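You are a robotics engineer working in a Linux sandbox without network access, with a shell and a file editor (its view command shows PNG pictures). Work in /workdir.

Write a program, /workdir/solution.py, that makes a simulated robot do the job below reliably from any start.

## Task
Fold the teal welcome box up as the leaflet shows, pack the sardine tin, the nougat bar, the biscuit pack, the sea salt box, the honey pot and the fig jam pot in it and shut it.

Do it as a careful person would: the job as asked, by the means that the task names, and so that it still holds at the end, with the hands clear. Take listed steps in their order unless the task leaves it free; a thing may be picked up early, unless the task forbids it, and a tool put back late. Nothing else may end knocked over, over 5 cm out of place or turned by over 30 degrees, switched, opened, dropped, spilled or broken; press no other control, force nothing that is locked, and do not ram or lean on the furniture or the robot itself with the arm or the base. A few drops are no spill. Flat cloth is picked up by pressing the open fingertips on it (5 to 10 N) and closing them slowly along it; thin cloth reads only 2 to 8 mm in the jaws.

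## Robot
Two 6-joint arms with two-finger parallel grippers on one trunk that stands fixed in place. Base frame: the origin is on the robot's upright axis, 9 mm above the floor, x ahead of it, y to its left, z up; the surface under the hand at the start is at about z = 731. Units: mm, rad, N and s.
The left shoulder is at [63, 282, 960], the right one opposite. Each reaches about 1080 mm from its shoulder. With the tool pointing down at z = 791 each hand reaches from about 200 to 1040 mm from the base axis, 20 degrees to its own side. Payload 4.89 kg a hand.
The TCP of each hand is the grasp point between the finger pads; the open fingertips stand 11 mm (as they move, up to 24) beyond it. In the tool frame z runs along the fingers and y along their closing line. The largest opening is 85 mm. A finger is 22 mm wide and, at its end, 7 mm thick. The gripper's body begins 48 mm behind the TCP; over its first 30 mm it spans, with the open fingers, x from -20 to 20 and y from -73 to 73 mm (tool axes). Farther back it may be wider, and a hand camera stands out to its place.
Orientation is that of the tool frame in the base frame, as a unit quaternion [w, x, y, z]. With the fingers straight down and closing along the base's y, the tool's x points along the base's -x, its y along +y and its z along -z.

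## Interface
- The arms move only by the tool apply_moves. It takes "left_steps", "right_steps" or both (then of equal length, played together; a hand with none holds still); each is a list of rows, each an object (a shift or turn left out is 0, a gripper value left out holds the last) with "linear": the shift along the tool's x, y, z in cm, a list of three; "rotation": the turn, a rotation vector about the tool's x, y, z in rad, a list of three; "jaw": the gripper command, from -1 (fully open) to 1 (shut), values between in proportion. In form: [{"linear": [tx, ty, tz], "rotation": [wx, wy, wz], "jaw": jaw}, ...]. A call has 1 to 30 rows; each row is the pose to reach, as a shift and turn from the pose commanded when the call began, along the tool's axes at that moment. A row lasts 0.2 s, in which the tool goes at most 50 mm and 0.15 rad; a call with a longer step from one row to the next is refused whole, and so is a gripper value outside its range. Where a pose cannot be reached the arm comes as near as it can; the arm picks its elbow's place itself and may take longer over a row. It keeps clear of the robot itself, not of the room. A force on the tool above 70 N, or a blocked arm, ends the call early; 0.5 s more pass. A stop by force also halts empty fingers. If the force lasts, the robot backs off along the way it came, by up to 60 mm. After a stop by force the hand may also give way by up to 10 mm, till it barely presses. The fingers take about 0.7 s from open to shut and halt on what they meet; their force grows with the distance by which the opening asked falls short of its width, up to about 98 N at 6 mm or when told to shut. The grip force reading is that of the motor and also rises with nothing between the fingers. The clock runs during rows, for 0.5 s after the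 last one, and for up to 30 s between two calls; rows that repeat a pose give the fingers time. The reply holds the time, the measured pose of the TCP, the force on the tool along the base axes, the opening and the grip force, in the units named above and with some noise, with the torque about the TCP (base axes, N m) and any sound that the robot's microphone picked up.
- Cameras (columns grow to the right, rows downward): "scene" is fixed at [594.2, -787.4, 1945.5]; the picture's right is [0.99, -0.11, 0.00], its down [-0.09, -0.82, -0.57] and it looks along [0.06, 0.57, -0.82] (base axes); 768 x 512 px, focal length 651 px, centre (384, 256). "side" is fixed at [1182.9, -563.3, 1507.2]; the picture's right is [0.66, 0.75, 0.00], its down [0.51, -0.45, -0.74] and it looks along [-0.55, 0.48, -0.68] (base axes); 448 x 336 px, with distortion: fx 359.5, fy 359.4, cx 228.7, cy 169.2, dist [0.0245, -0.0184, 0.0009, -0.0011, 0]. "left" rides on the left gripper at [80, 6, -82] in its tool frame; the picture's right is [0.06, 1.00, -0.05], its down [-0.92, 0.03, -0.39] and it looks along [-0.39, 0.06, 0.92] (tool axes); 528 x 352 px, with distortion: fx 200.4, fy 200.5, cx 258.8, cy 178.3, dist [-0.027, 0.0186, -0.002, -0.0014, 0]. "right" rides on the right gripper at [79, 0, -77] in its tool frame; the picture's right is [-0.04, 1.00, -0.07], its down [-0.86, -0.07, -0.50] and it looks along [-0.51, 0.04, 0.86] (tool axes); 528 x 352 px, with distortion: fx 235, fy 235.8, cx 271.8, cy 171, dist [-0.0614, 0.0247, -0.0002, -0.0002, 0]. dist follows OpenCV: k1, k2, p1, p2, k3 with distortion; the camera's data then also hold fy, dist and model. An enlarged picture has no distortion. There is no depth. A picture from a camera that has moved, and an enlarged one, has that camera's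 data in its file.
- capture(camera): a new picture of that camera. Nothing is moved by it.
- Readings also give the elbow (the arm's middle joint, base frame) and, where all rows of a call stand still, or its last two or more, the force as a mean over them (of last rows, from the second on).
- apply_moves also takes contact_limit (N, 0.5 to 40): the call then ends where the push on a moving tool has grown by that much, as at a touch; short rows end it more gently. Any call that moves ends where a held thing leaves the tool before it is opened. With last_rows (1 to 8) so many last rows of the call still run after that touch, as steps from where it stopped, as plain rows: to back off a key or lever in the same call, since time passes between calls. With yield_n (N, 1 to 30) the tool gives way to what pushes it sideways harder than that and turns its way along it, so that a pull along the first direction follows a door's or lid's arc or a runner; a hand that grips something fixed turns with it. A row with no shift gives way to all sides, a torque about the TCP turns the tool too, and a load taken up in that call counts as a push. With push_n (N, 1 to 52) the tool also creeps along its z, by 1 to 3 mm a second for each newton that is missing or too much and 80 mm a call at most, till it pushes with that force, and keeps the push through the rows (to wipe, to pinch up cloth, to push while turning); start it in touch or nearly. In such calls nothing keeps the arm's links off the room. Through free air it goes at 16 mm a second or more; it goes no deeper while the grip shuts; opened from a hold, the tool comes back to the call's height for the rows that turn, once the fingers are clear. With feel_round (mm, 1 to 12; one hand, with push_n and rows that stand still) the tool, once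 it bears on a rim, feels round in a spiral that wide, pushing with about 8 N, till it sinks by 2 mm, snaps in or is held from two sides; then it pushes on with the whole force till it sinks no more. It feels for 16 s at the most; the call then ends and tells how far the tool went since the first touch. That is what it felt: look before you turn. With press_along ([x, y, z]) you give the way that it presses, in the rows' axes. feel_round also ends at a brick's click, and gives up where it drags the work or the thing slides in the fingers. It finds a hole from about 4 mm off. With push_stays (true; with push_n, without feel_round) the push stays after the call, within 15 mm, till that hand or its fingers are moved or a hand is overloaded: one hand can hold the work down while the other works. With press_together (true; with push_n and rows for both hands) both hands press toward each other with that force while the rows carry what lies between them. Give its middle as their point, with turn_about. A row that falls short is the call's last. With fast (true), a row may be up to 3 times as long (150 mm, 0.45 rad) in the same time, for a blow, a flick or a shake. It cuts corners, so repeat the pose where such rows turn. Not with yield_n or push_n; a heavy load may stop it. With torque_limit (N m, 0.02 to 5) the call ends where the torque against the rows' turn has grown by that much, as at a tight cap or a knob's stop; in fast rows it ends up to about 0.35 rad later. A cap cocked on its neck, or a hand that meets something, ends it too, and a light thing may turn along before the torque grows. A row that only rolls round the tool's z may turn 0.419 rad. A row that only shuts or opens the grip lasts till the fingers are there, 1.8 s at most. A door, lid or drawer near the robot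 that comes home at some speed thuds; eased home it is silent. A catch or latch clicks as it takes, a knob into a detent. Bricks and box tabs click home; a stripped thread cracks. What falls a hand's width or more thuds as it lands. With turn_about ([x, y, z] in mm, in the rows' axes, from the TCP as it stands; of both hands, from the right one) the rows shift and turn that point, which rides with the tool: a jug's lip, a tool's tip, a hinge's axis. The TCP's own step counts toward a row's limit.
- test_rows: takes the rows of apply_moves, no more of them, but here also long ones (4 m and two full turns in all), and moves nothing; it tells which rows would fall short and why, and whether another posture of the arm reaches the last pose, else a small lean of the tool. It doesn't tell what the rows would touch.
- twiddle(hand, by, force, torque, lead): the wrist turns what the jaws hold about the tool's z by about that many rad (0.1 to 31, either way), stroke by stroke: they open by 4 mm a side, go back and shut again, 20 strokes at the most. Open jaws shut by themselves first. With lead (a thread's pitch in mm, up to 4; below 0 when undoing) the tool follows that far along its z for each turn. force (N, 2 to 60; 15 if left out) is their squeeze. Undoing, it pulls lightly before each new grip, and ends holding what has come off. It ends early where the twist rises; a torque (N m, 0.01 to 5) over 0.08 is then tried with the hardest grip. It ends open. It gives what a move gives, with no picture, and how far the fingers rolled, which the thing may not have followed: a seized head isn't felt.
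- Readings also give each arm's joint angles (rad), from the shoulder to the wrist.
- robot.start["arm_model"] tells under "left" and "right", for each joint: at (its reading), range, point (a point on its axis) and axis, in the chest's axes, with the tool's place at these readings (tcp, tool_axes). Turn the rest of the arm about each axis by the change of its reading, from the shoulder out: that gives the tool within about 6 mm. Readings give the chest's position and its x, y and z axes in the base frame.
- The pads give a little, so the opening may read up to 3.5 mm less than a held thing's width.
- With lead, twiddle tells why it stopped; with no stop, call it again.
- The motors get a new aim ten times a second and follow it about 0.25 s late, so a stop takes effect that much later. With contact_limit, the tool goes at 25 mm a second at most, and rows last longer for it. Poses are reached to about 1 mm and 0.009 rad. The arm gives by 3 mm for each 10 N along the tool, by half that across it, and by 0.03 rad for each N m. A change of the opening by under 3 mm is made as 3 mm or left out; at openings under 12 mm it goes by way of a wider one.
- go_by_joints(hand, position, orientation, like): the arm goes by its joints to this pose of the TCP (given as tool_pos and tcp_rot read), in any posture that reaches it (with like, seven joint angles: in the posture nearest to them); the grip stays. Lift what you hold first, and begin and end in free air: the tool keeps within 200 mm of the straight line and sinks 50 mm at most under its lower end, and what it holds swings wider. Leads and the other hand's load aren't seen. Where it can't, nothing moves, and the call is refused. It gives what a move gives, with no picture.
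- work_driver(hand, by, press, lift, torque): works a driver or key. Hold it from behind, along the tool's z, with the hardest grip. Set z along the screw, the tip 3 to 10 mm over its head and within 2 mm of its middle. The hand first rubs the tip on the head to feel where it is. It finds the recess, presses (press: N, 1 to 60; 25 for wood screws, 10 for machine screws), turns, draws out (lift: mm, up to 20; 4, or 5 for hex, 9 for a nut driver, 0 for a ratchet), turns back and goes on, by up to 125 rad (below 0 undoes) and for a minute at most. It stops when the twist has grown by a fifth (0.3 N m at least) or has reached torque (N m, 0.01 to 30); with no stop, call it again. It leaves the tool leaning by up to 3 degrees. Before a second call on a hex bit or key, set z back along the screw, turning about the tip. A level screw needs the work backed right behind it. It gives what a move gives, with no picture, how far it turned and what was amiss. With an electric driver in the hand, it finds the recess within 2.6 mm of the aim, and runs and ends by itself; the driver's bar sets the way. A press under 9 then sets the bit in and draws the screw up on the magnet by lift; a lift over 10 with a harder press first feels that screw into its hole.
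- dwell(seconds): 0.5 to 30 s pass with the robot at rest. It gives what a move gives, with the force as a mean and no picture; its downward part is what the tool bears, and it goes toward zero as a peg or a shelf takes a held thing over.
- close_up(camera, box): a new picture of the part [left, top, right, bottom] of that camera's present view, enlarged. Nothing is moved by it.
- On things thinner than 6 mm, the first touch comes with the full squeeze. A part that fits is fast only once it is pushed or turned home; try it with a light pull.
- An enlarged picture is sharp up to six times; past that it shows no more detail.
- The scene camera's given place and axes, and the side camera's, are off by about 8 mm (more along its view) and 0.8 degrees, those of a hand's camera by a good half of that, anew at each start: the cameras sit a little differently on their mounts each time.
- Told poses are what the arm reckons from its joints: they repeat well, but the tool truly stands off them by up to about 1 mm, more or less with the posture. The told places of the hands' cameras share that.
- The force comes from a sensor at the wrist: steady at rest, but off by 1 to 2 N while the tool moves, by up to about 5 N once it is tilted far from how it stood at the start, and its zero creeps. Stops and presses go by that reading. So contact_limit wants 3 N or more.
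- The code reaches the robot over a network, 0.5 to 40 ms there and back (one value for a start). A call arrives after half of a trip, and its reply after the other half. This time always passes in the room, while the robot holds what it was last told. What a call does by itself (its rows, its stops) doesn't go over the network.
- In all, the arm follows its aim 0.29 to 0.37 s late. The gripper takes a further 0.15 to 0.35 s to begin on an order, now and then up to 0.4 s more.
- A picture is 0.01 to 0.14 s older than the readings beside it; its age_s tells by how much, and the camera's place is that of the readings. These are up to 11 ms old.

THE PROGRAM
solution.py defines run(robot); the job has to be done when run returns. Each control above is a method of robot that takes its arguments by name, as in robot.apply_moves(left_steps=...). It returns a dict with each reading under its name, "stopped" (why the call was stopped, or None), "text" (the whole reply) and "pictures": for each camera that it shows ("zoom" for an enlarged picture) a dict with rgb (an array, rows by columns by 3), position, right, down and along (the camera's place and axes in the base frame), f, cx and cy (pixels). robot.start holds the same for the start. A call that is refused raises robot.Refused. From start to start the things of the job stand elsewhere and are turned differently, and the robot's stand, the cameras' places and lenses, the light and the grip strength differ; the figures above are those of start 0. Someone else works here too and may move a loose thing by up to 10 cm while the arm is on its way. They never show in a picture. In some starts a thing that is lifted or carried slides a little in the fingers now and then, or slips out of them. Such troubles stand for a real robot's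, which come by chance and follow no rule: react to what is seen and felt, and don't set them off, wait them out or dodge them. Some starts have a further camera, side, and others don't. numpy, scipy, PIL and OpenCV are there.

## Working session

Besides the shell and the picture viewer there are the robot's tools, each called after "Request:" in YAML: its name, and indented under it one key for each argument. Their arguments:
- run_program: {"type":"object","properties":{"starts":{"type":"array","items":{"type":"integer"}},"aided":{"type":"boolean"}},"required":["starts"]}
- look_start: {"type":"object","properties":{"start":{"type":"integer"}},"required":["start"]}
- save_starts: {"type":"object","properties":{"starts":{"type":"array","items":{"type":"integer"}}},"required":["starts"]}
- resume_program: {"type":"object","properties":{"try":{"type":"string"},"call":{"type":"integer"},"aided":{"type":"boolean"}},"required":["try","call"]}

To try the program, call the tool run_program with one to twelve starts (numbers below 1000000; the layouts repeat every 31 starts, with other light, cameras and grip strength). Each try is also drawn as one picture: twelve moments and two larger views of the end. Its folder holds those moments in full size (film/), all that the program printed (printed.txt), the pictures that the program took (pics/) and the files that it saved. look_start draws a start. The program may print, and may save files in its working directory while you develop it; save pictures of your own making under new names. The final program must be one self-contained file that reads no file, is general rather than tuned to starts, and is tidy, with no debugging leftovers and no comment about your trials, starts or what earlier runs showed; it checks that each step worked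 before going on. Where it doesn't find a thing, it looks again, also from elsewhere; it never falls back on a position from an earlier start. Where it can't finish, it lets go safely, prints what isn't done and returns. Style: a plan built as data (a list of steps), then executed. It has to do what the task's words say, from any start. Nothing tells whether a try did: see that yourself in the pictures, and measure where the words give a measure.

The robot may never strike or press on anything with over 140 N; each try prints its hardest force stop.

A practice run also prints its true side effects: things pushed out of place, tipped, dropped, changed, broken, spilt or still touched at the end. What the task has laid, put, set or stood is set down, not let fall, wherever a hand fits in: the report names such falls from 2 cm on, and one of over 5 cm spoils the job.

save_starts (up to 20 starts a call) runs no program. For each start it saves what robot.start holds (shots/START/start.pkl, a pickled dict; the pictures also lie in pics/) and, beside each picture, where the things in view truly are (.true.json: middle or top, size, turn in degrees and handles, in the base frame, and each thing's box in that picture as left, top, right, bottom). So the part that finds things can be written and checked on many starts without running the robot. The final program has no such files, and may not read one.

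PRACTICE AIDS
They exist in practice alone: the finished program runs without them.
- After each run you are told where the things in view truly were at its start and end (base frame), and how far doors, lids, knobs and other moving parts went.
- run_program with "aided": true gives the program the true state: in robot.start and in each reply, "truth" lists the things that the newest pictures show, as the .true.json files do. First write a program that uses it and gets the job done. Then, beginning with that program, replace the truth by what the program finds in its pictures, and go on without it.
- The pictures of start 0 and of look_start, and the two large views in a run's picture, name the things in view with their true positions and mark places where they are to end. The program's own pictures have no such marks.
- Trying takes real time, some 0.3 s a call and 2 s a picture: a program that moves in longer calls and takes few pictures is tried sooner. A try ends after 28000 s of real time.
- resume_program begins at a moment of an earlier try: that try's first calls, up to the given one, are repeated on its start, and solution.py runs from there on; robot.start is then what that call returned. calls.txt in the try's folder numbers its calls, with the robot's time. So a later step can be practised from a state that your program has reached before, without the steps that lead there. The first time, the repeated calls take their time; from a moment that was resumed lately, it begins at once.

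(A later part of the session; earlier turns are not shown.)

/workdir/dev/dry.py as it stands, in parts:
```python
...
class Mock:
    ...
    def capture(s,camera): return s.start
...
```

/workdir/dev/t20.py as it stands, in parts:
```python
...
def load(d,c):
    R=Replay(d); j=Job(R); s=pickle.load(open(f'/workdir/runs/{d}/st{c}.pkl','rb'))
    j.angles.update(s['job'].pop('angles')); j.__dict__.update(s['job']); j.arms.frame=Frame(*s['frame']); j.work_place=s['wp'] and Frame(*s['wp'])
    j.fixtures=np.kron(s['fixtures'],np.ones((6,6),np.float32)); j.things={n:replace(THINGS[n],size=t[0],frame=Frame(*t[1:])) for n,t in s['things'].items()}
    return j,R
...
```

```bash
cd /workdir; cat src/p5_carry.py; awk '{printf "%s:%s:%s ", $1,$2,substr($4,1,1)}' runs/091_start136/calls.txt; ls runs/091_start136/pics/*.png | xargs -n1 basename | tr '\n' ' '
```

```text
# ---------------------------------------------------------------------------------- carrying things

# How the jaws may be skewed and tilted against a thing's faces, to get past its neighbours or to reach it.
SQUARE, ASKEW = [(0, 0)], list(product((0, 12, -12, 24, -24), (0, 6, -6, 12, -12)))


@dataclass(frozen=True)
class Grip:
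    """How a hand holds a thing: leaning about the closing line, with the fingers this far down its sides."""
    hand: str
    lean: float
    depth: float
    lengthwise: bool

    def width(self, thing):
        return thing.size[0 if self.lengthwise else 1]

    def span(self, thing, rot):
        """How wide the thing is between jaws that are turned this way."""
        square = np.hypot(*rot[:2, 1]) if thing.lid else abs(rot[:2, 1]).max()
        return self.width(thing) + 0.6 * np.degrees(np.arccos(min(square, 1)))

    def spins(self, thing):
        square = thing.size[0] < 1.1 * thing.size[1]
        return np.arange(0, 360, 15 if thing.lid else 90 if square else 180) + 90 * self.lengthwise

    def pose(self, thing, spin, play, side_lean=0.0):
        """The hand's pose in the thing's frame, open by `play` more than the thing is wide."""
        back = self.depth / 2 * np.tan(np.radians(self.lean))
        tip = turn(Z, spin) @ vec(-back, 0, thing.size[2] - self.depth)
        return tip, turn(Z, spin) @ turn(X, side_lean) @ tool(0, self.lean), min(self.width(thing) + play, 85)


def grips(thing):
    """All grips worth trying with what speaks against each, the best first."""
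    deepest = min(0.6 * thing.size[2], 20)
    depths = [deepest] + [depth for depth in (15, 11.5, 9) if depth < deepest - 1]
    ways = (False, True) if 1.1 * thing.size[1] < thing.size[0] < 73 else (False,)
    ranked = [(abs(lean) / 10 + (lean < 0) / 2 + (deepest - depth) / 3 + lengthwise, Grip(hand, lean, depth, lengthwise))
              for hand, lean, depth, lengthwise in product(HANDS, range(-54, 55, 6), depths, ways)]
    return sorted(ranked, key=lambda pair: pair[0])


def lifted(pose, height, gap=None):
    return pose[0] + height * Z, pose[1], gap


def fits(arms, hand, frame, pose, relief, margin, lift):
    return (arms.lack(hand, lifted(pose, lift, pose[2]), frame) < 0
            and relief.depth(hand_at(frame, pose), margin) < -1.5)


def way_to_take(arms, thing, grip, relief, slants):
    """The best pose in which to take the thing with this grip, as (cost, pose), or None."""
    def ways(skew, side_lean, play, margin):
        for spin in grip.spins(thing):
            pose = grip.pose(thing, spin + skew, play + 0.6 * abs(skew) + 0.2 * abs(side_lean), side_lean)
            if fits(arms, grip.hand, thing.frame, pose, relief, margin, 20):
                yield abs(wrap(thing.frame.yaw + spin - home)) / 120, pose

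    toward = arms.shoulder[grip.hand] - thing.frame.origin
    home = heading(toward)
    if np.hypot(*toward[:2]) > 990 + 5 * abs(grip.lean):
        return None
    tries = [(abs(skew) / 3 + abs(side_lean) + 1.5 * (room[0] < 20), skew, side_lean, room)
             for (skew, side_lean), room in product(slants, ((24, 6), (14, 3))) if not (skew and thing.lid)]
    for cost, skew, side_lean, room in sorted(tries):
        best = min(ways(skew, side_lean, *room), key=lambda way: way[0], default=None)
        if best:
            return cost + best[0], best[1]


def plan_move(arms, thing, relief, places, margin, slants):
    """The best (grip, pose to take, place, pose to put) that brings the thing to one of the places."""
    best, least = None, np.inf
    for cost, grip in grips(thing):
        if cost >= least:
            break
        take = way_to_take(arms, thing, grip, relief, slants)
        if not take or cost + take[0] >= least:
            continue
        for (place_cost, place), spin, tilt in product(places, grip.spins(thing), (0, 6, -6)):
            home = heading(arms.shoulder[grip.hand] - place.origin)
            total = cost + take[0] + place_cost + abs(tilt) / 10 + abs(wrap(place.yaw + spin - home)) / 120
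            if total < least:
                pose = grip.pose(thing, spin, 5, tilt)
                pose = lifted(pose, grip.width(thing) / 2 * abs(cos_sin(tilt)[1]), pose[2])
                if fits(arms, grip.hand, place, pose, relief, margin, 55):
                    best, least = (grip, take[1], place, pose), total
    return best


def take(job, name, plan_for):
    """Pick a thing up as plan_for(thing) says, looking again just before; returns the plan."""
    arms = job.arms
    for _ in range(4):
        view = find_near(job, name, job.things[name].frame.origin)
        if not view:
            find_thing(job, name)
            continue
        thing = job.things[name]
        plan = plan_for(thing)
        if not plan:
            return None
        grip, (tip, rot, gap) = plan[:2]

        def pose_at(thing):
            return arms.frame.from_base(thing.frame.to_base(tip)), arms.frame.rot.T @ thing.frame.rot @ rot, gap

        fly(job, grip.hand, arms.within_reach(grip.hand, lifted(pose_at(thing), 55, gap)), job.relief())
        thing, share = fit_thing([view, job.look(grip.hand)], thing)
        if share < 0.6:
            continue
        if thing.lid:
            thing.frame.yaw = job.things[name].frame.yaw
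        job.things[name], pose = thing, pose_at(thing)
        arms.move(grip.hand, lifted(pose, 20))
        if arms.lower(grip.hand, pose, 8) < 4 and squeeze(arms, grip.hand, pose, grip.span(thing, rot), thing.carton):
            thing.size[:2] *= np.clip(arms.width(grip.hand) / grip.width(thing), 0.95, 1.03)
            job.carrier = grip.hand
            return plan
        arms.move(grip.hand, (*arms.pose(grip.hand), gap), wait=3)
        arms.move(grip.hand, arms.within_reach(grip.hand, lifted(pose, 55)))
    raise Trouble(f"the {name} could not be gripped")


def squeeze(arms, hand, pose, width, frail):
    """Close the jaws in fine steps till they lift a thing of this width or somewhat less; a frail one only just."""
    def close_to(gap):
        # The jaws make no move under 3 mm, so each step sets out from a wider opening.
        arms.move(hand, lifted(pose, 0, gap + 5), wait=1)
        arms.move(hand, lifted(pose, 0, gap), wait=2)

    def holds(gap):
        if not frail:
            close_to(gap - 1.8)
            return arms.grip(hand) > 8
        # Pushed against the table, a thing that is held well does not slide in the fingers.
        free = arms.force(hand)
        arms.move(hand, lifted(pose, -3), wait=1)
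        return (arms.force(hand) - free)[2] > (1.7 if arms.grip(hand) > 1 else 3) or arms.grip(hand) > 5

    touched = False
    for gap in np.arange(width + 3, 0.6 * width, -0.45 if frail else -0.9):
        close_to(gap)
        touched |= arms.grip(hand) > 0.4
        if touched and holds(gap):
            arms.move(hand, lifted(pose, 14), step=9, wait=1, carrying=True)
            if arms.grip(hand) > 0.5:
                return True
            arms.move(hand, lifted(pose, 14, gap + 5), wait=2)
    return False


def release(job, lift):
    arms, hand, job.carrier = job.arms, job.carrier, None
    pose = arms.pose(hand)
    arms.move(hand, lifted(pose, 0, arms.width(hand) + 5), wait=3)
    arms.move(hand, lifted(pose, lift), step=20)


def put(job, name, grip, place, pose):
    """Carry the held thing to a place and set it down; in the box, the place follows the box."""
    arms, hand, thing = job.arms, grip.hand, job.things[name]
    foot, yaw = arms.frame.from_base(place.origin), place.yaw - arms.frame.yaw
    tip, rot = arms.frame.from_base(place.to_base(pose[0])), arms.frame.rot.T @ place.rot @ pose[1]
    fly(job, hand, (tip + 55 * Z, rot, None), job.relief(name), thing.size[2] - grip.depth, step=30, carrying=True)
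    if foot[2] > 1:
        job.eyes.track_box(hand)
    # A thing that has slid along the fingers meets a neighbour on its way down: try a little to either side.
    for nudge in (0, 5, -5, 10, -10):
        pose = tip + nudge * unit(rot[:, 0] * (1, 1, 0)), rot, None
        arms.move(hand, lifted(pose, 55), step=20, carrying=True)
        short = arms.lower(hand, lifted(pose, -2), 4, carrying=True)
        if short < 12:
            break
    release(job, 55 - short)
    thing.frame = Frame(arms.frame.to_base(foot + (short >= 12) * short * Z), arms.frame.yaw + yaw)
    if short >= 12:
        raise Trouble(f"the {name} rests on something else")


def slots(frame, thing, sizes):
    """Where in the box a thing may go, clear of the flap and the wings, as (cost, frame)."""
    length, width = thing.size[:2]
    behind = 78 - sizes["nougat bar"][1]
    pot = max(sizes["honey pot"][1], sizes["fig jam pot"][1])
    front = np.clip(behind - pot - 9 - sizes["sardine tin"][1], -62, -55)
    middle = (front + sizes["sardine tin"][1] + behind) / 2
    places = {"sardine tin": [(length / 2 - 83, front + width / 2)],
              "nougat bar": [(-24, 78 - width / 2)],
              "biscuit pack": [(82 - length / 2, width / 2 - 54)],
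              "sea salt box": [(55, 38), (55, 54)],
              "honey pot": [(-55, middle)],
              "fig jam pot": [(3, middle), (-3, middle)]}[thing.name]
    return [(rank / 2, frame.moved(x, y, z=CARD)) for rank, (x, y) in enumerate(places)]


def spare_places(arms, thing, table, relief, wanted):
    """Nearby free places on the table, as (cost, frame), at which wanted(thing) holds."""
    spots = grid_around(thing.frame.origin, 330, 330)[::5, ::5].reshape(-1, 3)
    spots[:, 2] = arms.frame.origin[2]
    margin = int(thing.size[1] / 2 + 14)
    spots = spots[(outside(spots, table) < -50) & (relief.depth(spots[:, None], margin) < 1)]
    places = []
    for spot in sorted(spots, key=lambda spot: np.linalg.norm(spot - thing.frame.origin)):
        toward = min((shoulder - spot for shoulder in arms.shoulder.values()), key=np.linalg.norm)
        if np.hypot(*toward[:2]) > 950 or any(np.linalg.norm(spot - place.origin) < 35 for _, place in places):
            continue
        for yaw in (0, 45, -45, 90):
            there = replace(thing, frame=Frame(spot, heading(toward) + yaw))
            if relief.depth(there.rim(), 12) < 1 and wanted(there):
                places.append((np.linalg.norm(spot - thing.frame.origin) / 100, there.frame))
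                break
        if len(places) == 6:
            break
    return places


def handy(arms, thing, relief):
    """Whether the nearer hand can take the thing squarely, with about the lean that packing needs."""
    hand = min(HANDS, key=lambda hand: np.linalg.norm(arms.shoulder[hand] - thing.frame.origin))
    grip = Grip(hand, 15, 0.5 * thing.size[2], False)
    return any(fits(arms, hand, thing.frame, grip.pose(thing, spin, 24), relief, 6, 30) for spin in grip.spins(thing))


def move_aside(job, name, wanted):
    """Move a thing to a free place at which wanted(thing) holds; if it cannot be taken, move a neighbour away."""
    spot = job.things[name].frame.origin

    def distance(thing):
        return np.linalg.norm(thing.frame.origin - spot)

    def crowds(thing):
        loose = outside(job.arms.frame.from_base(thing.frame.origin), PANELS["floor"][2]) > 0
        return thing.name != name and loose and distance(thing) < 125

    def plan_for(thing):
        relief = job.relief(thing.name)
        places = spare_places(job.arms, thing, job.table_outline, relief, lambda there: not crowds(there) and wanted(there))
        return plan_move(job.arms, thing, relief, places, 4, ASKEW)

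    for thing in [job.things[name], *sorted(filter(crowds, job.things.values()), key=distance)]:
        plan = take(job, thing.name, plan_for)
        if plan:
            return put(job, thing.name, plan[0], *plan[2:])
    raise Trouble(f"there is no way to move the {name}")


def lies_in_box(job, name):
    """Whether the thing is seen on the box's floor, clear of where the flap and the wings go."""
    frame, carried = job.arms.frame, job.things[name]
    seen = any(find_near(job, name, point) for point in (carried.frame.origin, frame.to_base(CARD * Z)))
    job.things[name].size = carried.size
    return seen and outside(frame.from_base(job.things[name].footprint()), rectangle(-90, 90, -68, 84)).max() < 0


def pack(job, name):
    arms = job.arms

    def plan_for(thing):
        sizes = {other.name: other.size for other in job.things.values()}
        return plan_move(arms, thing, job.relief(name), slots(arms.frame, thing, sizes), 1, SQUARE)

    for _ in range(3):
        plan = take(job, name, plan_for)
        if plan:
            break
        relief = job.relief(name)
        move_aside(job, name, lambda thing: handy(arms, thing, relief))
    else:
        raise Trouble(f"there is no way to bring the {name} into the box")
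    put(job, name, plan[0], *plan[2:])
    if not lies_in_box(job, name):
        raise Trouble(f"the {name} is not seen in its place in the box")


# ---------------------------------------------------------------------------------- making room

OPEN_BOX = {**dict.fromkeys(PANELS, 90.0), "floor": 0.0, "back wall": 25.0, "lid": 8.0, "flap": 58.0}
WORK_ZONES = [rectangle(-150, 150, -146, 143), rectangle(-97, 97, -196, 343), rectangle(-136, 136, 140, 290),
              rectangle(-60, 60, -228, 385), rectangle(-186, 186, -100, 100)]


def in_the_way(thing, start, goal):
    """Whether the thing lies where the blank is slid along or where the hands work on it."""
    rim = thing.rim()
    on_the_way = [Frame(start.origin + share * (goal.origin - start.origin), start.yaw + share * (goal.yaw - start.yaw))
                  for share in (0.35, 0.7)]
    return any(outside(frame.from_base(rim), zone).min() < 0 for frame, zone in
               [(start, rectangle(100, 186, -90, 0)), *product(on_the_way, WORK_ZONES[:3]), *product([goal], WORK_ZONES)])


def farthest_poses():
    """The poses that stretch the arms most; of each list of (hand, pose), one has to be reached."""
    poses = {"left": [pry_poses("left")["front"], (vec(0, -45, 80), tool(), 20), (vec(0, -167, 65), tool(0, 0, -30), 47),
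                      (vec(-140, -115, 85), tool(0, 21), 0), (vec(-55, 60, 75), tool(0, 24), 45),
                      (vec(-137, 40, 205), wing_tool(-1, 21), 0), (vec(-135, 150, 210), wing_tool(-1, 21), 0),
                      (vec(0, -167, 110), tool(-90), 26), (vec(0, -55, 105), tool(-90), 0)],
             "right": [pry_poses("right")["lid"], (vec(0, 360, 70), turn(X, -35) @ tool(-90), 26),
                       (vec(-140, 115, 85), tool(0, 21), 0), (vec(-45, -36, 75), tool(0, 24), 50),
                       (vec(0, 320, 25), tool(0, 0, 52), 0), (vec(0, 290, 130), tool(0, 0, 51), 85)]}
    return [[(hand, pry_poses(hand)["far side"]) for hand in HANDS],
            *([(hand, pose)] for hand in HANDS for pose in poses[hand])]


def room_to_edge(job, frame):
    """How far the box's floor lies inside the table's outline."""
    return -outside(frame.to_base(raised(PANELS["floor"][2], 0)), job.table_outline).max()


def work_place(job):
    """The nearest place for the blank at which both hands reach all of their work."""
    arms, start = job.arms, job.arms.frame
    fixtures = Relief(job.fixtures, start)
    blank = raised(np.vstack([rim_points(outline, 15)[0] for _, _, outline in PANELS.values()]), 2)
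    needs = farthest_poses()
    shifts = sorted((np.hypot(x, y) + 2.5 * abs(yaw), x, y, yaw) for x, y, yaw in
                    product(range(0, 121, 10), range(-100, 101, 10), range(-28, 29, 4)))
    best, least = None, np.inf
    for cost, *shift in shifts:
        if cost >= least:
            break
        goal = start.moved(*shift)
        reached = []
        for ways in needs:
            lack, pose = min(((arms.lack(hand, pose, goal), pose) for hand, pose in ways), key=lambda way: way[0])
            if lack > -6:
                break
            reached.append(hand_at(goal, pose))
        else:
            cost += 40 * sum(in_the_way(thing, start, goal) for thing in job.things.values())
            cost += 200 * sum(fixtures.depth(points, 4) > 1 for points in [goal.to_base(blank), *reached])
            cost += 10 * max(0, 25 - room_to_edge(job, goal))
            if cost < least:
                best, least = goal, cost
    if not best:
        raise Trouble("the box lies out of reach")
    return best


def make_room(job):
    """Choose where to fold the box, and move aside what is in the way or could not be reached later."""
    arms, start = job.arms, job.arms.frame
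    goal = job.work_place = work_place(job)
    for name in sorted(THINGS, key=lambda name: job.things[name].frame.origin[0]):
        for _ in range(4):
            thing = job.things[name]
            later = Relief(job.fixtures, goal, OPEN_BOX, [other for other in job.things.values() if other is not thing])
            reached = any(way_to_take(arms, thing, grip, later, ASKEW) for _, grip in grips(thing))
            if reached and not in_the_way(thing, start, goal):
                break
            move_aside(job, name, lambda there: handy(arms, there, later) and not in_the_way(
                replace(there, size=there.size + 16), start, goal))
            arms.rest(*HANDS)
        else:
            raise Trouble(f"the {name} is still in the way")
1:2.1:a 2:2.2:c 3:2.2:c 4:2.3:c 5:6.7:a 6:6.8:c 7:10.7:a 8:10.7:c 9:17.1:a 10:17.1:c 11:21.6:a 12:24.8:a 13:24.8:c 14:28.8:a 15:28.8:c 16:35.1:a 17:35.2:c 18:39.1:a 19:42.2:a 20:44.4:a 21:46.1:a 22:50.4:a 23:62.5:a 24:62.5:c 25:65.5:a 26:65.5:c 27:68.2:a 28:68.3:c 29:71.3:a 30:71.4:c 31:72.3:a 32:74.1:a 33:75.9:a 34:77.6:a 35:79.2:a 36:80.7:a 37:82.0:a 38:83.7:a 39:85.1:a 40:86.8:a 41:88.6:a 42:90.8:a 43:91.8:a 44:92.7:a 45:95.3:a 46:98.8:a 47:98.9:c 48:100.8:a 49:102.5:a 50:104.2:a 51:105.9:a 52:107.7:a 53:107.7:c 54:110.6:a 55:112.1:a 56:113.8:a 57:116.6:a 58:118.1:a 59:118.1:c 60:120.0:a 61:121.8:a 62:123.5:a 63:125.2:a 64:125.2:c 65:128.2:a 66:129.7:a 67:131.4:a 68:133.1:a 69:135.4:a 70:139.4:a 000_left.png 000_right.png 000_scene.png 000_side.png 002_left.png 003_right.png 004_scene.png 006_left.png 009_left.png 012_left.png 016_right.png 018_right.png 021_right.png 031_left.png 033_left.png 036_left.png 038_left.png 060_left.png 067_left.png 075_left.png 081_left.png 
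```

```bash
cd /workdir && cat src/p4_survey.py
```

```text
# ---------------------------------------------------------------------------------- the table

MAP_MIDDLE, MAP_SPAN = vec(810, 0), vec(450, 900)


class Job:
    """The robot and all that it knows about the work."""

    def __init__(self, robot):
        self.arms = Arms(robot)
        self.angles = dict.fromkeys(PANELS, 0.0)
        self.eyes = Eyes(self.arms, self.angles)
        self.views, self.things = [], {}
        self.table_points = self.table_outline = self.work_place = self.carrier = None
        self.fixtures = np.zeros((2 * MAP_SPAN).astype(int), np.float32)

    def look(self, camera):
        view = self.eyes.look(camera)
        view.colours = colour_maps(view, self.table_points)
        tray = view.project(self.arms.frame.to_base(np.vstack([raised(PANELS["floor"][2], z) for z in (0, WALL)])))
        cv2.fillConvexPoly(view.colours["ground"], cv2.convexHull(np.clip(tray, -2000, 2000).astype(np.int32)), 1)
        return view

    def relief(self, without=None):
        others = [thing for name, thing in self.things.items() if name != without]
        places = [self.arms.frame.from_base(thing.frame.origin) for thing in self.things.values()]
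        weighed_down = any(outside(place, rectangle(-LID_HALF, LID_HALF, HALF_Y, 300)) < 0 for place in places)
        flat = {"back wall": 0.0, "lid": 0.0} if weighed_down and not self.carrier else {}
        return Relief(self.fixtures, self.arms.frame, {**self.angles, **flat}, others)


class Relief:
    """A map of heights over the table, one cell to the millimetre."""

    def __init__(self, fixtures, frame, angles=None, things=()):
        self.corner = vec(*(MAP_MIDDLE - MAP_SPAN), frame.origin[2])
        self.grown = {0: fixtures.copy()}
        for name, (rot, shift) in (panel_poses(frame, angles) if angles else {}).items():
            self.add(raised(filled(PANELS[name][2]), CARD) @ rot.T + shift)
            self.add(raised(rim_points(PANELS[name][2], 1)[0], 0) @ rot.T + shift)
        for thing in things:
            self.add(thing.frame.to_base(raised(filled(thing.outline()), thing.size[2])))

    def cells(self, points):
        cells = np.clip(np.rint(points[..., :2] - self.corner[:2]), 0, 2 * MAP_SPAN - 1).astype(int)
        return cells[..., 0], cells[..., 1]

    def add(self, points):
        np.maximum.at(self.grown[0], self.cells(points), points[:, 2] - self.corner[2])

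    def depth(self, points, margin):
        """How far the deepest of the points lies under what stands within the margin of it."""
        if margin not in self.grown:
            disc = cv2.getStructuringElement(cv2.MORPH_ELLIPSE, (2 * margin + 1,) * 2)
            self.grown[margin] = cv2.dilate(self.grown[0], disc)
        return np.max(self.grown[margin][self.cells(points)] - points[..., 2], -1) + self.corner[2]


def filled(outline):
    spans = [np.arange(low, high, 0.8) for low, high in zip(outline.min(0), outline.max(0))]
    points = np.stack(np.meshgrid(*spans), -1).reshape(-1, 2)
    return points[outside(points, outline) <= 0]


def hand_at(frame, pose):
    """The hand's points in the base frame at a pose in this frame."""
    return hand_points(round(pose[2])) @ (frame.rot @ pose[1]).T + frame.to_base(pose[0])


def find_blank(job):
    """Find the flat box and, from several views of it and a touch, how the cameras really sit."""
    arms, eyes = job.arms, job.eyes
    cameras = tuple(eyes.errors)
    eyes.errors = dict.fromkeys(cameras, np.zeros(6))
    arms.rest(*HANDS)
    job.views = [eyes.look(camera) for camera in cameras]
    eyes.search(job.views, 320, 60)
    if np.divide(*eyes.fit(job.views, 10, cameras, (16, 10, 6, 3))).max() < 0.6:
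        raise Trouble("the flat box is not found")
    for hand, y in (("left", -10), ("right", 150)):
        for tip, rot in (((60, y, 130), tool(0, 18)), ((50, y - 40, 110), tool(85, 0, -20)),
                         ((50, y + 40, 110), tool(-85, 0, 20))):
            arms.hover(hand, tip, rot, 0)
            job.views.append(eyes.look(hand))
        if hand == "right":
            rot = arms.within_reach(hand, (vec(0, 60, 50), tool(), 0))[1]
            arms.travel(hand, (vec(0, 60, 50), rot, 0))
            arms.frame = arms.frame.moved(0, 0, z=arms.lower(hand, (vec(0, 60, CARD - 40), rot, 0), 6) - 40)
            arms.touch(hand, (0, 60), rot)
            tip, rot = arms.pose(hand)
            arms.frame = arms.frame.moved(0, 0, z=(tip + SHUT_TIP @ rot.T)[:, 2].min() - CARD)
        arms.rest(hand)
    eyes.errors = dict.fromkeys(cameras, np.zeros(6))
    shares = np.divide(*eyes.fit(job.views, 0.1, cameras))
    if shares[3:].mean() < 0.8 or min(*shares[3:], shares[:2].max()) < 0.55:
        raise Trouble("the views of the box do not agree")


def on_map(view, image, points):
    return np.where(view.hidden(points), np.nan, sample(image, view.project(points)))


def table_outline(views, grid, middle):
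    """The rectangle around the middle along whose sides the table's colour ends in all views."""
    slopes = []
    for view in views:
        strange = on_map(view, np.where(cv2.dilate(view.teal, np.ones((7, 7))) > 0.3, np.nan, view.colours["strange"]), grid)
        slopes.append(np.stack(np.gradient(strange), -1).reshape(-1, 2))
    slope, cells = np.nansum(slopes, 0) / np.maximum(np.isfinite(slopes).sum(0), 2), (grid - middle).reshape(-1, 3)[:, :2]

    def edge(angle, nearest):
        way = vec(*cos_sin(angle))
        steps = np.bincount(np.clip(cells @ way / 6, 0, 199).astype(int), slope @ way, 200)
        steps = np.convolve(steps, (0.5, 1, 0.5), "same") * (np.arange(200) > nearest / 6)
        return steps.max(), steps.argmax() * 6 + 3

    yaw = max(range(130, 231), key=lambda yaw: edge(yaw, 100)[0] + edge(yaw - 90, 200)[0] + edge(yaw + 180, 150)[0])
    near, left = edge(yaw, 100)[1], edge(yaw - 90, 260)[1]
    far, right = edge(yaw + 180, 540 - near)[1], edge(yaw + 90, 1000 - left)[1]
    return Frame(middle, yaw).to_base(raised(rectangle(-far, near, -left, right), 0))[:, :2]


def map_table(job):
    """Find the table's outline and all that stands on it."""
    frame, views = job.arms.frame, job.views
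    around, outward = rim_points(rectangle(-SIDE_EDGE, 60, FRONT_EDGE, FLAP_EDGE), 10)
    job.table_points = frame.to_base(raised(around + 25 * outward, 0))
    for view in views:
        view.colours = colour_maps(view, job.table_points)
    grid = grid_around(vec(*MAP_MIDDLE, frame.origin[2]), *MAP_SPAN)[1::2, 1::2]
    job.table_outline = table_outline(views, grid, frame.origin)
    for name in reversed(THINGS):
        find_thing(job, name, views[:3])
    standing = outside(grid, job.table_outline) < -8
    job.table_points = grid[standing & (mean_of_seen([on_map(view, view.colours["table"], grid) for view in views]) > 0.5)][::7]
    for _, _, outline in PANELS.values():
        standing &= outside(frame.from_base(grid), outline) > 6
    for thing in job.things.values():
        standing &= outside(grid, thing.footprint()[:, :2]) > 15
    heights = np.zeros(standing.shape, np.float32)
    for z in range(0, 200, 25):
        standing[standing] = mean_of_seen([on_map(view, view.colours["wood"], grid[standing] + z * Z) for view in views]) < 0.25
        standing = cv2.morphologyEx(standing.astype(np.uint8), cv2.MORPH_OPEN, np.ones((6, 6))) > 0
        heights[standing] = z + 25
    job.fixtures = np.kron(heights, np.ones((6, 6), np.float32))


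def look_at(job, point, distance=260):
    """Bring the nearer hand's camera over a point in the base frame; the other hand makes way."""
    arms = job.arms
    hand = min(HANDS, key=lambda hand: np.linalg.norm(arms.shoulder[hand] - point))
    facing, point = heading(arms.shoulder[hand] - point) - arms.frame.yaw, arms.frame.from_base(point)
    relief = job.relief()
    for farther, lean in product((0, 40, 80, 120), range(0, 51, 5)):
        rot = turn(Z, facing) @ tool(0, lean)
        pose = point + rot @ (vec(-80, 0, 91) + (distance + farther) * vec(0.26, 0, -0.966)), rot, 85
        if arms.lack(hand, pose) < -5 and relief.depth(hand_at(arms.frame, pose), 15) < -15:
            fly(job, hand, pose, relief)
            return job.look(hand)
    raise Trouble("no camera can be brought over it")


def fly(job, hand, pose, relief, below=0.0, **options):
    """Travel to the pose, just high enough for the hand and for what hangs this far below the fingertips."""
    arms = job.arms
    if np.linalg.norm(arms.pose(OTHER[hand])[0] - arms.rest_pose(OTHER[hand])[0]) > 20:
        arms.rest(OTHER[hand])
    line = arms.frame.to_base(np.linspace(arms.pose(hand)[0], pose[0], 60) * (1, 1, 0))
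    height = min(1.06 * relief.depth(line, 50), 175) + below + 16
    arms.travel(hand, pose, height, **options)


def unclaimed(job, name, grid):
    """How likely each cell is as a thing's place: on the table, and where no other thing stands."""
    free = np.where(outside(grid, job.table_outline) < 20, 1, 0.5)
    for other in job.things.values():
        if other.name != name:
            free *= np.linalg.norm((grid - other.frame.origin)[..., :2], axis=-1) > 25
    return free


def find_near(job, name, point):
    """Look closely for a thing around a point; returns the view if it is there."""
    view = look_at(job, point + 20 * Z)
    grid = grid_around(point, 180, 180)
    thing, sureness = locate([view], THINGS[name], grid, unclaimed(job, name, grid))
    if sureness > 0.35 or sureness > 0.12 and np.linalg.norm(thing.frame.origin - point) < 10:
        job.things[name] = thing
        return view


def find_thing(job, name, views=None):
    """Look for a thing all over the table: from afar, then closely wherever it may be."""
    frame = job.arms.frame
    if not views:
        job.arms.rest(*HANDS)
        views = [job.look(camera) for camera in job.eyes.errors]
    grid = grid_around(vec(*MAP_MIDDLE, frame.origin[2]), *MAP_SPAN)
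    thing, sureness = locate(views, THINGS[name], grid, unclaimed(job, name, grid))
    if sureness > 0.45:
        job.things[name] = thing
        return
    places = frame.to_base([(x, y, 0) for y in (-300, 0, 250, 480) for x in (60, -150)])
    if not any(find_near(job, name, point) for point in [*([thing.frame.origin] if sureness else []), *places]):
        raise Trouble(f"the {name} is not found")
```

View /workdir/runs/091_start136/film.png

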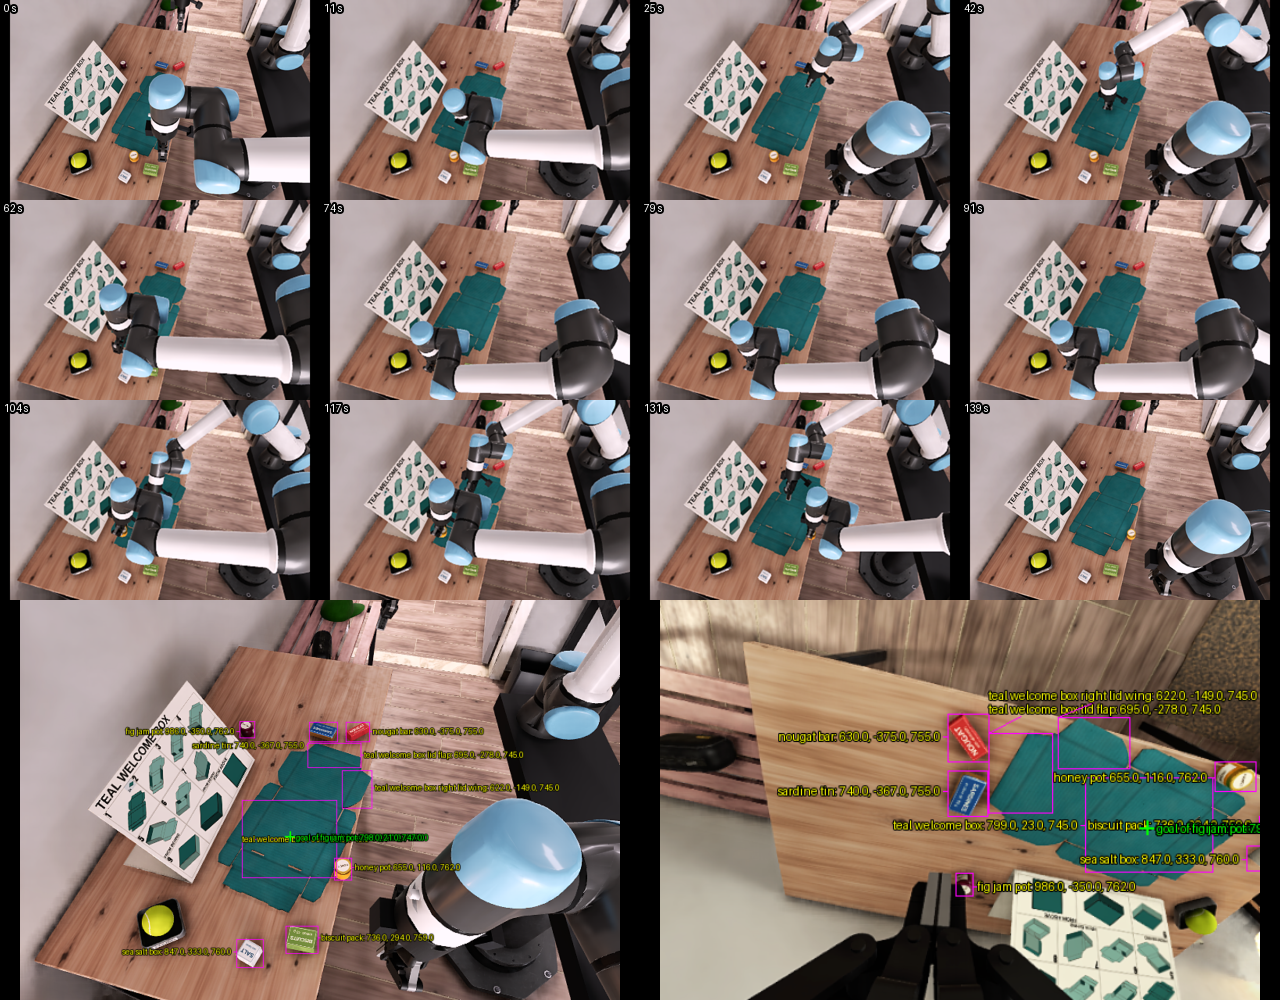

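```bash
cd /workdir && python3 - <<'E'
import cv2, json, numpy as np
d='runs/091_start136/pics/'
n=['031','033','036','038','060','067']
ims=[]
for k in n:
    im=cv2.imread(d+k+'_left.png'); cv2.putText(im,k,(4,20),0,0.7,(0,255,255),2); ims.append(im)
    j=json.load(open(d+k+'_left.json')); print(k,{a:np.round(j[a],2).tolist() for a in j if a in('position','along')})
cv2.imwrite('pics/s136.png',np.vstack([np.hstack(ims[:3]),np.hstack(ims[3:])]))
E
grep -n "class Dropped" -B3 -A3 src/p1_core.py; grep -n "def move_together" -A58 src/p1_core.py
```

```text
031 {'position': [753.6, 258.5, 1012.3], 'along': [0.36, -0.09, -0.93]}
033 {'position': [743.4, 265.7, 912.5], 'along': [0.35, -0.1, -0.93]}
036 {'position': [754.0, 259.1, 1013.0], 'along': [0.36, -0.09, -0.93]}
038 {'position': [813.8, 291.8, 911.5], 'along': [0.36, -0.09, -0.93]}
060 {'position': [774.3, 208.2, 979.9], 'along': [0.5, -0.15, -0.85]}
067 {'position': [773.2, 208.1, 981.0], 'along': [0.5, -0.15, -0.85]}
24-    """A step did not work."""
25-
26-
27:class Dropped(Trouble):
28-    """The carried thing left the fingers."""
29-
30-
301:    def move_together(self, paths, step=45.0, wait=0, carrying=False, **options):
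302-        rows = {hand: path + path[-1:] * wait for hand, path in self._rows(paths, step).items()}
303-        while any(rows.values()):
304-            steps = {hand + "_steps": [self._step(hand, row) for row in rows[hand][:30]] for hand in rows}
305-            self.state = self.robot.apply_moves(**steps, **options)
306-            stopped, text = self.state["stopped"], self.state["text"]
307-            self.clicks += sum(line.count("click") for line in text.splitlines() if line.startswith("heard"))
308-            short = "out of reach" in text or "passed its limit" in text
309-            for hand in rows:
310-                lost_aim = stopped or short or "push_n" in options
311-                self.aim[hand] = self.tcp(hand) if lost_aim else rows[hand][:30][-1][:2]
312-            done = 30
313-            if stopped and "held thing" in stopped:
314-                if carrying:
315-                    raise Dropped("it slipped out of the fingers")
316-                # Card that lay against both fingers counts as held: go on from that row.
317-                done = int(stopped.split()[3].rstrip(":")) - 1
318-            elif stopped and "contact_limit" in options:
319-                return
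320-            elif stopped or short:
321-                raise Trouble(stopped or "a pose was out of reach")
322-            rows = {hand: path[min(done, len(path) - bool(stopped)):] for hand, path in rows.items()}
323-
324-    def move(self, hand, *poses, **options):
325-        self.move_together({hand: poses}, **options)
326-
327-    def move_gently(self, hand, *poses):
328-        self.move(hand, *poses, step=5, contact_limit=25)
329-        if self.state["stopped"]:
330-            raise Trouble("the card has caught on something")
331-
332-    def settle(self, hand):
333-        """In free air: count further moves from where the hand really is."""
334-        self.aim[hand] = self.tcp(hand)
335-
336-    def route(self, hand, pose, height):
337-        """Straight up to the height, across, and straight down to the pose."""
338-        tip, rot = self.pose(hand)
339-        return [self.within_reach(hand, (vec(*tip[:2], max(tip[2], height)), rot, None)),
340-                self.within_reach(hand, (vec(*pose[0][:2], max(pose[0][2], height)), *pose[1:])), pose]
341-
342-    def travel(self, hand, pose, height=95.0, **options):
343-        self.move(hand, *self.route(hand, pose, height), wait=1, **options)
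344-        self.settle(hand)
345-
346-    def hover(self, hand, tip, rot, gap=None, height=95.0):
347-        """Travel to a place where the hand's lean does not matter."""
348-        self.travel(hand, self.within_reach(hand, (vec(*tip), rot, gap)), height)
349-
350-    def rest_pose(self, hand):
351-        """Out of the other hand's way, with a view of the hand's own half of the table."""
352-        place = self.frame.from_base(vec(600, -SIDE[hand] * 400, self.frame.origin[2] + 350))
353-        return place, self.frame.rot.T @ tool(180, -12), 0
354-
355-    def rest(self, *hands, height=180.0):
356-        self.move_together({hand: self.route(hand, self.rest_pose(hand), height) for hand in hands}, wait=1)
357-        for hand in hands:
358-            self.settle(hand)
359-
```

View /workdir/pics/s136.png

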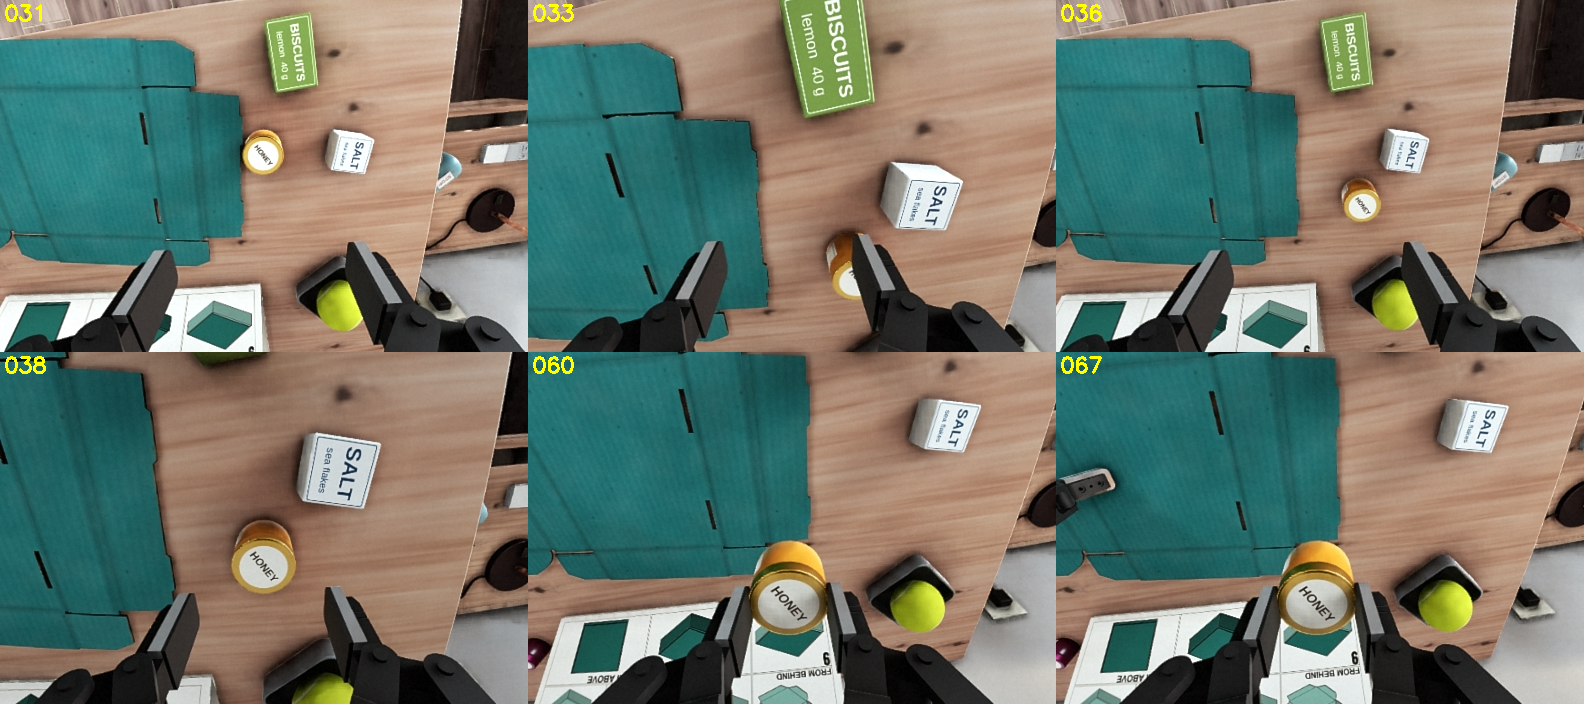

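```bash
cd /workdir && cat > solution.py <<'E'
import numpy as np
def run(robot):
    s=robot.start
    for k in ('left_tool_pos','left_wrist_force','left_width','left_grasp_force'): print(k,np.round(s[k],2))
    print(s.get('stopped'))
    for _ in range(3):
        s=robot.dwell(seconds=0.5); print(s['left_width'],s['left_grasp_force'],np.round(s['left_wrist_force'],2))
    robot.capture(camera='left')
E
cp solution.py dev/probe3.py
```

```text
(no output)
```

Request:
resume_program:
  try: "091_start136"
  call: 43

```text
start 136: the program ran to its end; ended at 95 s after 4 calls; force stops 0; side effects: welcome honey is still touched; picture: runs/092_start136/film.png
truly, at the start (base frame, mm): teal welcome box middle [787.0, 24.0, 745.0], turned 163.0 degrees; sardine tin middle [740.0, -367.0, 755.0], turned -17.0 degrees; teal welcome box inside top [787.0, 22.0, 746.0], turned 163.0 degrees; nougat bar middle [630.0, -375.0, 755.0], turned -140.0 degrees; biscuit pack middle [736.0, 294.0, 759.0], turned -6.0 degrees; sea salt box middle [847.0, 333.0, 760.0], turned -23.0 degrees; honey pot middle [821.0, 242.0, 762.0], turned 21.0 degrees; fig jam pot middle [986.0, -350.0, 762.0], turned -27.0 degrees; teal welcome box right front ear middle [705.0, 167.0, 745.0], turned to -0.0 degrees (shut 90.0, open 0.0); teal welcome box lid flap middle [693.0, -281.0, 745.0], turned to 0.0 degrees (shut 90.0, open 0.0); teal welcome box inner wall middle [837.0, 183.0, 745.0], turned to -0.0 degrees (shut 90.0, open 0.0); teal welcome box wall top middle [829.0, 157.0, 745.0], turned to -0.0 degrees (shut 90.0, open 0.0); teal welcome box front wall middle [820.0, 130.0, 745.0], turned to -0.0 degrees (shut 90.0, open 0.0); teal welcome box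 right side middle [672.0, 60.0, 745.0], turned to 0.0 degrees (shut 90.0, open 0.0); teal welcome box lid middle [723.0, -184.0, 745.0], turned to 0.0 degrees (shut 90.0, open 0.0); teal welcome box right lid wing middle [616.0, -154.0, 745.0], turned to 0.0 degrees (shut 90.0, open 0.0)
truly, at the end (base frame, mm): teal welcome box middle [789.0, 24.0, 745.0], turned 163.0 degrees; sardine tin middle [740.0, -367.0, 755.0], turned -17.0 degrees; teal welcome box inside top [788.0, 23.0, 747.0], turned 163.0 degrees; nougat bar middle [630.0, -375.0, 755.0], turned -140.0 degrees; biscuit pack middle [736.0, 294.0, 759.0], turned -6.0 degrees; sea salt box middle [847.0, 333.0, 760.0], turned -23.0 degrees; honey pot middle [892.0, 272.0, 762.0], turned 20.0 degrees; fig jam pot middle [986.0, -350.0, 762.0], turned -27.0 degrees; teal welcome box inner wall middle [838.0, 183.0, 745.0], turned to -0.0 degrees (shut 90.0, open 0.0); teal welcome box wall top middle [830.0, 157.0, 745.0], turned to -0.0 degrees (shut 90.0, open 0.0); teal welcome box front wall middle [822.0, 130.0, 745.0], turned to 0.0 degrees (shut 90.0, open 0.0); tennis ball middle [1059.0, 285.0, 780.0], turned -151.0 degrees; grey lost property dish middle [1059.0, 285.0, 756.0], turned -151.0 degrees; teal welcome box left front ear middle [938.0, 96.0, 745.0], turned to 0.0 degrees (shut 90.0, open 0.0); teal welcome box right front ear middle [706.0, 167.0, 745.0], turned to 0.0 degrees (shut 90.0, open 0.0); teal welcome box left side middle [904.0, -12.0, 745.0], turned to 0.0 degrees (shut 90.0, open 0.0)
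truly, parts that move: teal welcome box right front ear turns from 90 (shut) to 0 (open) degrees: -0 at the start, -0 to -0 on the way, 0 at the end; teal welcome box lid flap turns from 90 (shut) to 0 (open) degrees: 0 at the start, 0 to 0 on the way, 0 at the end; teal welcome box inner wall turns from 90 (shut) to 0 (open) degrees: -0 at the start, -0 to -0 on the way, -0 at the end; teal welcome box wall top turns from 90 (shut) to 0 (open) degrees: -0 at the start, -0 to -0 on the way, -0 at the end; teal welcome box front wall turns from 90 (shut) to 0 (open) degrees: -0 at the start, -0 to -0 on the way, 0 at the end; teal welcome box right side turns from 90 (shut) to 0 (open) degrees: 0 at the start, 0 to 0 on the way, 0 at the end; teal welcome box lid turns from 90 (shut) to 0 (open) degrees: 0 at the start, 0 to 0 on the way, 0 at the end; teal welcome box right lid wing turns from 90 (shut) to 0 (open) degrees: 0 at the start, 0 to 0 on the way, 0 at the end
left_tool_pos [892.1 270.9 783.3]
left_wrist_force [-0.3  0.2  0.3]
left_width 42.0
left_grasp_force 43.9
None
42.0 3.8 [-0.4  0.1  0.8]
42.0 45.6 [0.  0.2 0.5]
42.0 5.9 [-0.4  0.2  0.2]
```

Request:
resume_program:
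  try: "091_start136"
  call: 44

```text
start 136: the program ran to its end; ended at 96 s after 4 calls; force stops 0; side effects: welcome honey is still touched; picture: runs/093_start136/film.png
truly, at the start (base frame, mm): teal welcome box middle [787.0, 24.0, 745.0], turned 163.0 degrees; sardine tin middle [740.0, -367.0, 755.0], turned -17.0 degrees; teal welcome box inside top [787.0, 22.0, 746.0], turned 163.0 degrees; nougat bar middle [630.0, -375.0, 755.0], turned -140.0 degrees; biscuit pack middle [736.0, 294.0, 759.0], turned -6.0 degrees; sea salt box middle [847.0, 333.0, 760.0], turned -23.0 degrees; honey pot middle [821.0, 242.0, 762.0], turned 21.0 degrees; fig jam pot middle [986.0, -350.0, 762.0], turned -27.0 degrees; teal welcome box right front ear middle [705.0, 167.0, 745.0], turned to -0.0 degrees (shut 90.0, open 0.0); teal welcome box lid flap middle [693.0, -281.0, 745.0], turned to 0.0 degrees (shut 90.0, open 0.0); teal welcome box inner wall middle [837.0, 183.0, 745.0], turned to -0.0 degrees (shut 90.0, open 0.0); teal welcome box wall top middle [829.0, 157.0, 745.0], turned to -0.0 degrees (shut 90.0, open 0.0); teal welcome box front wall middle [820.0, 130.0, 745.0], turned to -0.0 degrees (shut 90.0, open 0.0); teal welcome box right side middle [672.0, 60.0, 745.0], turned to 0.0 degrees (shut 90.0, open 0.0); teal welcome box lid middle [723.0, -184.0, 745.0], turned to 0.0 degrees (shut 90.0, open 0.0); teal welcome box right lid wing middle [616.0, -154.0, 745.0], turned to 0.0 degrees (shut 90.0, open 0.0)
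truly, at the end (base frame, mm): teal welcome box middle [789.0, 24.0, 745.0], turned 163.0 degrees; sardine tin middle [740.0, -367.0, 755.0], turned -17.0 degrees; teal welcome box inside top [788.0, 23.0, 747.0], turned 163.0 degrees; nougat bar middle [630.0, -375.0, 755.0], turned -140.0 degrees; biscuit pack middle [736.0, 294.0, 759.0], turned -6.0 degrees; sea salt box middle [847.0, 333.0, 760.0], turned -23.0 degrees; honey pot middle [892.0, 272.0, 762.0], turned 20.0 degrees; fig jam pot middle [986.0, -350.0, 762.0], turned -27.0 degrees; teal welcome box inner wall middle [838.0, 183.0, 745.0], turned to -0.0 degrees (shut 90.0, open 0.0); teal welcome box wall top middle [830.0, 157.0, 745.0], turned to -0.0 degrees (shut 90.0, open 0.0); teal welcome box front wall middle [822.0, 130.0, 745.0], turned to 0.0 degrees (shut 90.0, open 0.0); tennis ball middle [1059.0, 285.0, 780.0], turned -151.0 degrees; grey lost property dish middle [1059.0, 285.0, 756.0], turned -151.0 degrees; teal welcome box left front ear middle [938.0, 96.0, 745.0], turned to 0.0 degrees (shut 90.0, open 0.0); teal welcome box right front ear middle [706.0, 167.0, 745.0], turned to 0.0 degrees (shut 90.0, open 0.0); teal welcome box left side middle [904.0, -12.0, 745.0], turned to 0.0 degrees (shut 90.0, open 0.0)
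truly, parts that move: teal welcome box right front ear turns from 90 (shut) to 0 (open) degrees: -0 at the start, -0 to -0 on the way, 0 at the end; teal welcome box lid flap turns from 90 (shut) to 0 (open) degrees: 0 at the start, 0 to 0 on the way, 0 at the end; teal welcome box inner wall turns from 90 (shut) to 0 (open) degrees: -0 at the start, -0 to -0 on the way, -0 at the end; teal welcome box wall top turns from 90 (shut) to 0 (open) degrees: -0 at the start, -0 to -0 on the way, -0 at the end; teal welcome box front wall turns from 90 (shut) to 0 (open) degrees: -0 at the start, -0 to -0 on the way, 0 at the end; teal welcome box right side turns from 90 (shut) to 0 (open) degrees: 0 at the start, 0 to 0 on the way, 0 at the end; teal welcome box lid turns from 90 (shut) to 0 (open) degrees: 0 at the start, 0 to 0 on the way, 0 at the end; teal welcome box right lid wing turns from 90 (shut) to 0 (open) degrees: 0 at the start, 0 to 0 on the way, 0 at the end
left_tool_pos [892.  271.  796.6]
left_wrist_force [ 0.1 -0.3 -1. ]
left_width 41.6
left_grasp_force 22.2
stopped in row 3 (left hand): the held thing left the tool; the commanded pose is now the measured one
41.6 3.9 [-0.6 -0.1 -0.5]
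41.6 4.1 [ 0.  -0.2 -0.4]
41.6 4.2 [-0.3 -0.1 -0.7]
```

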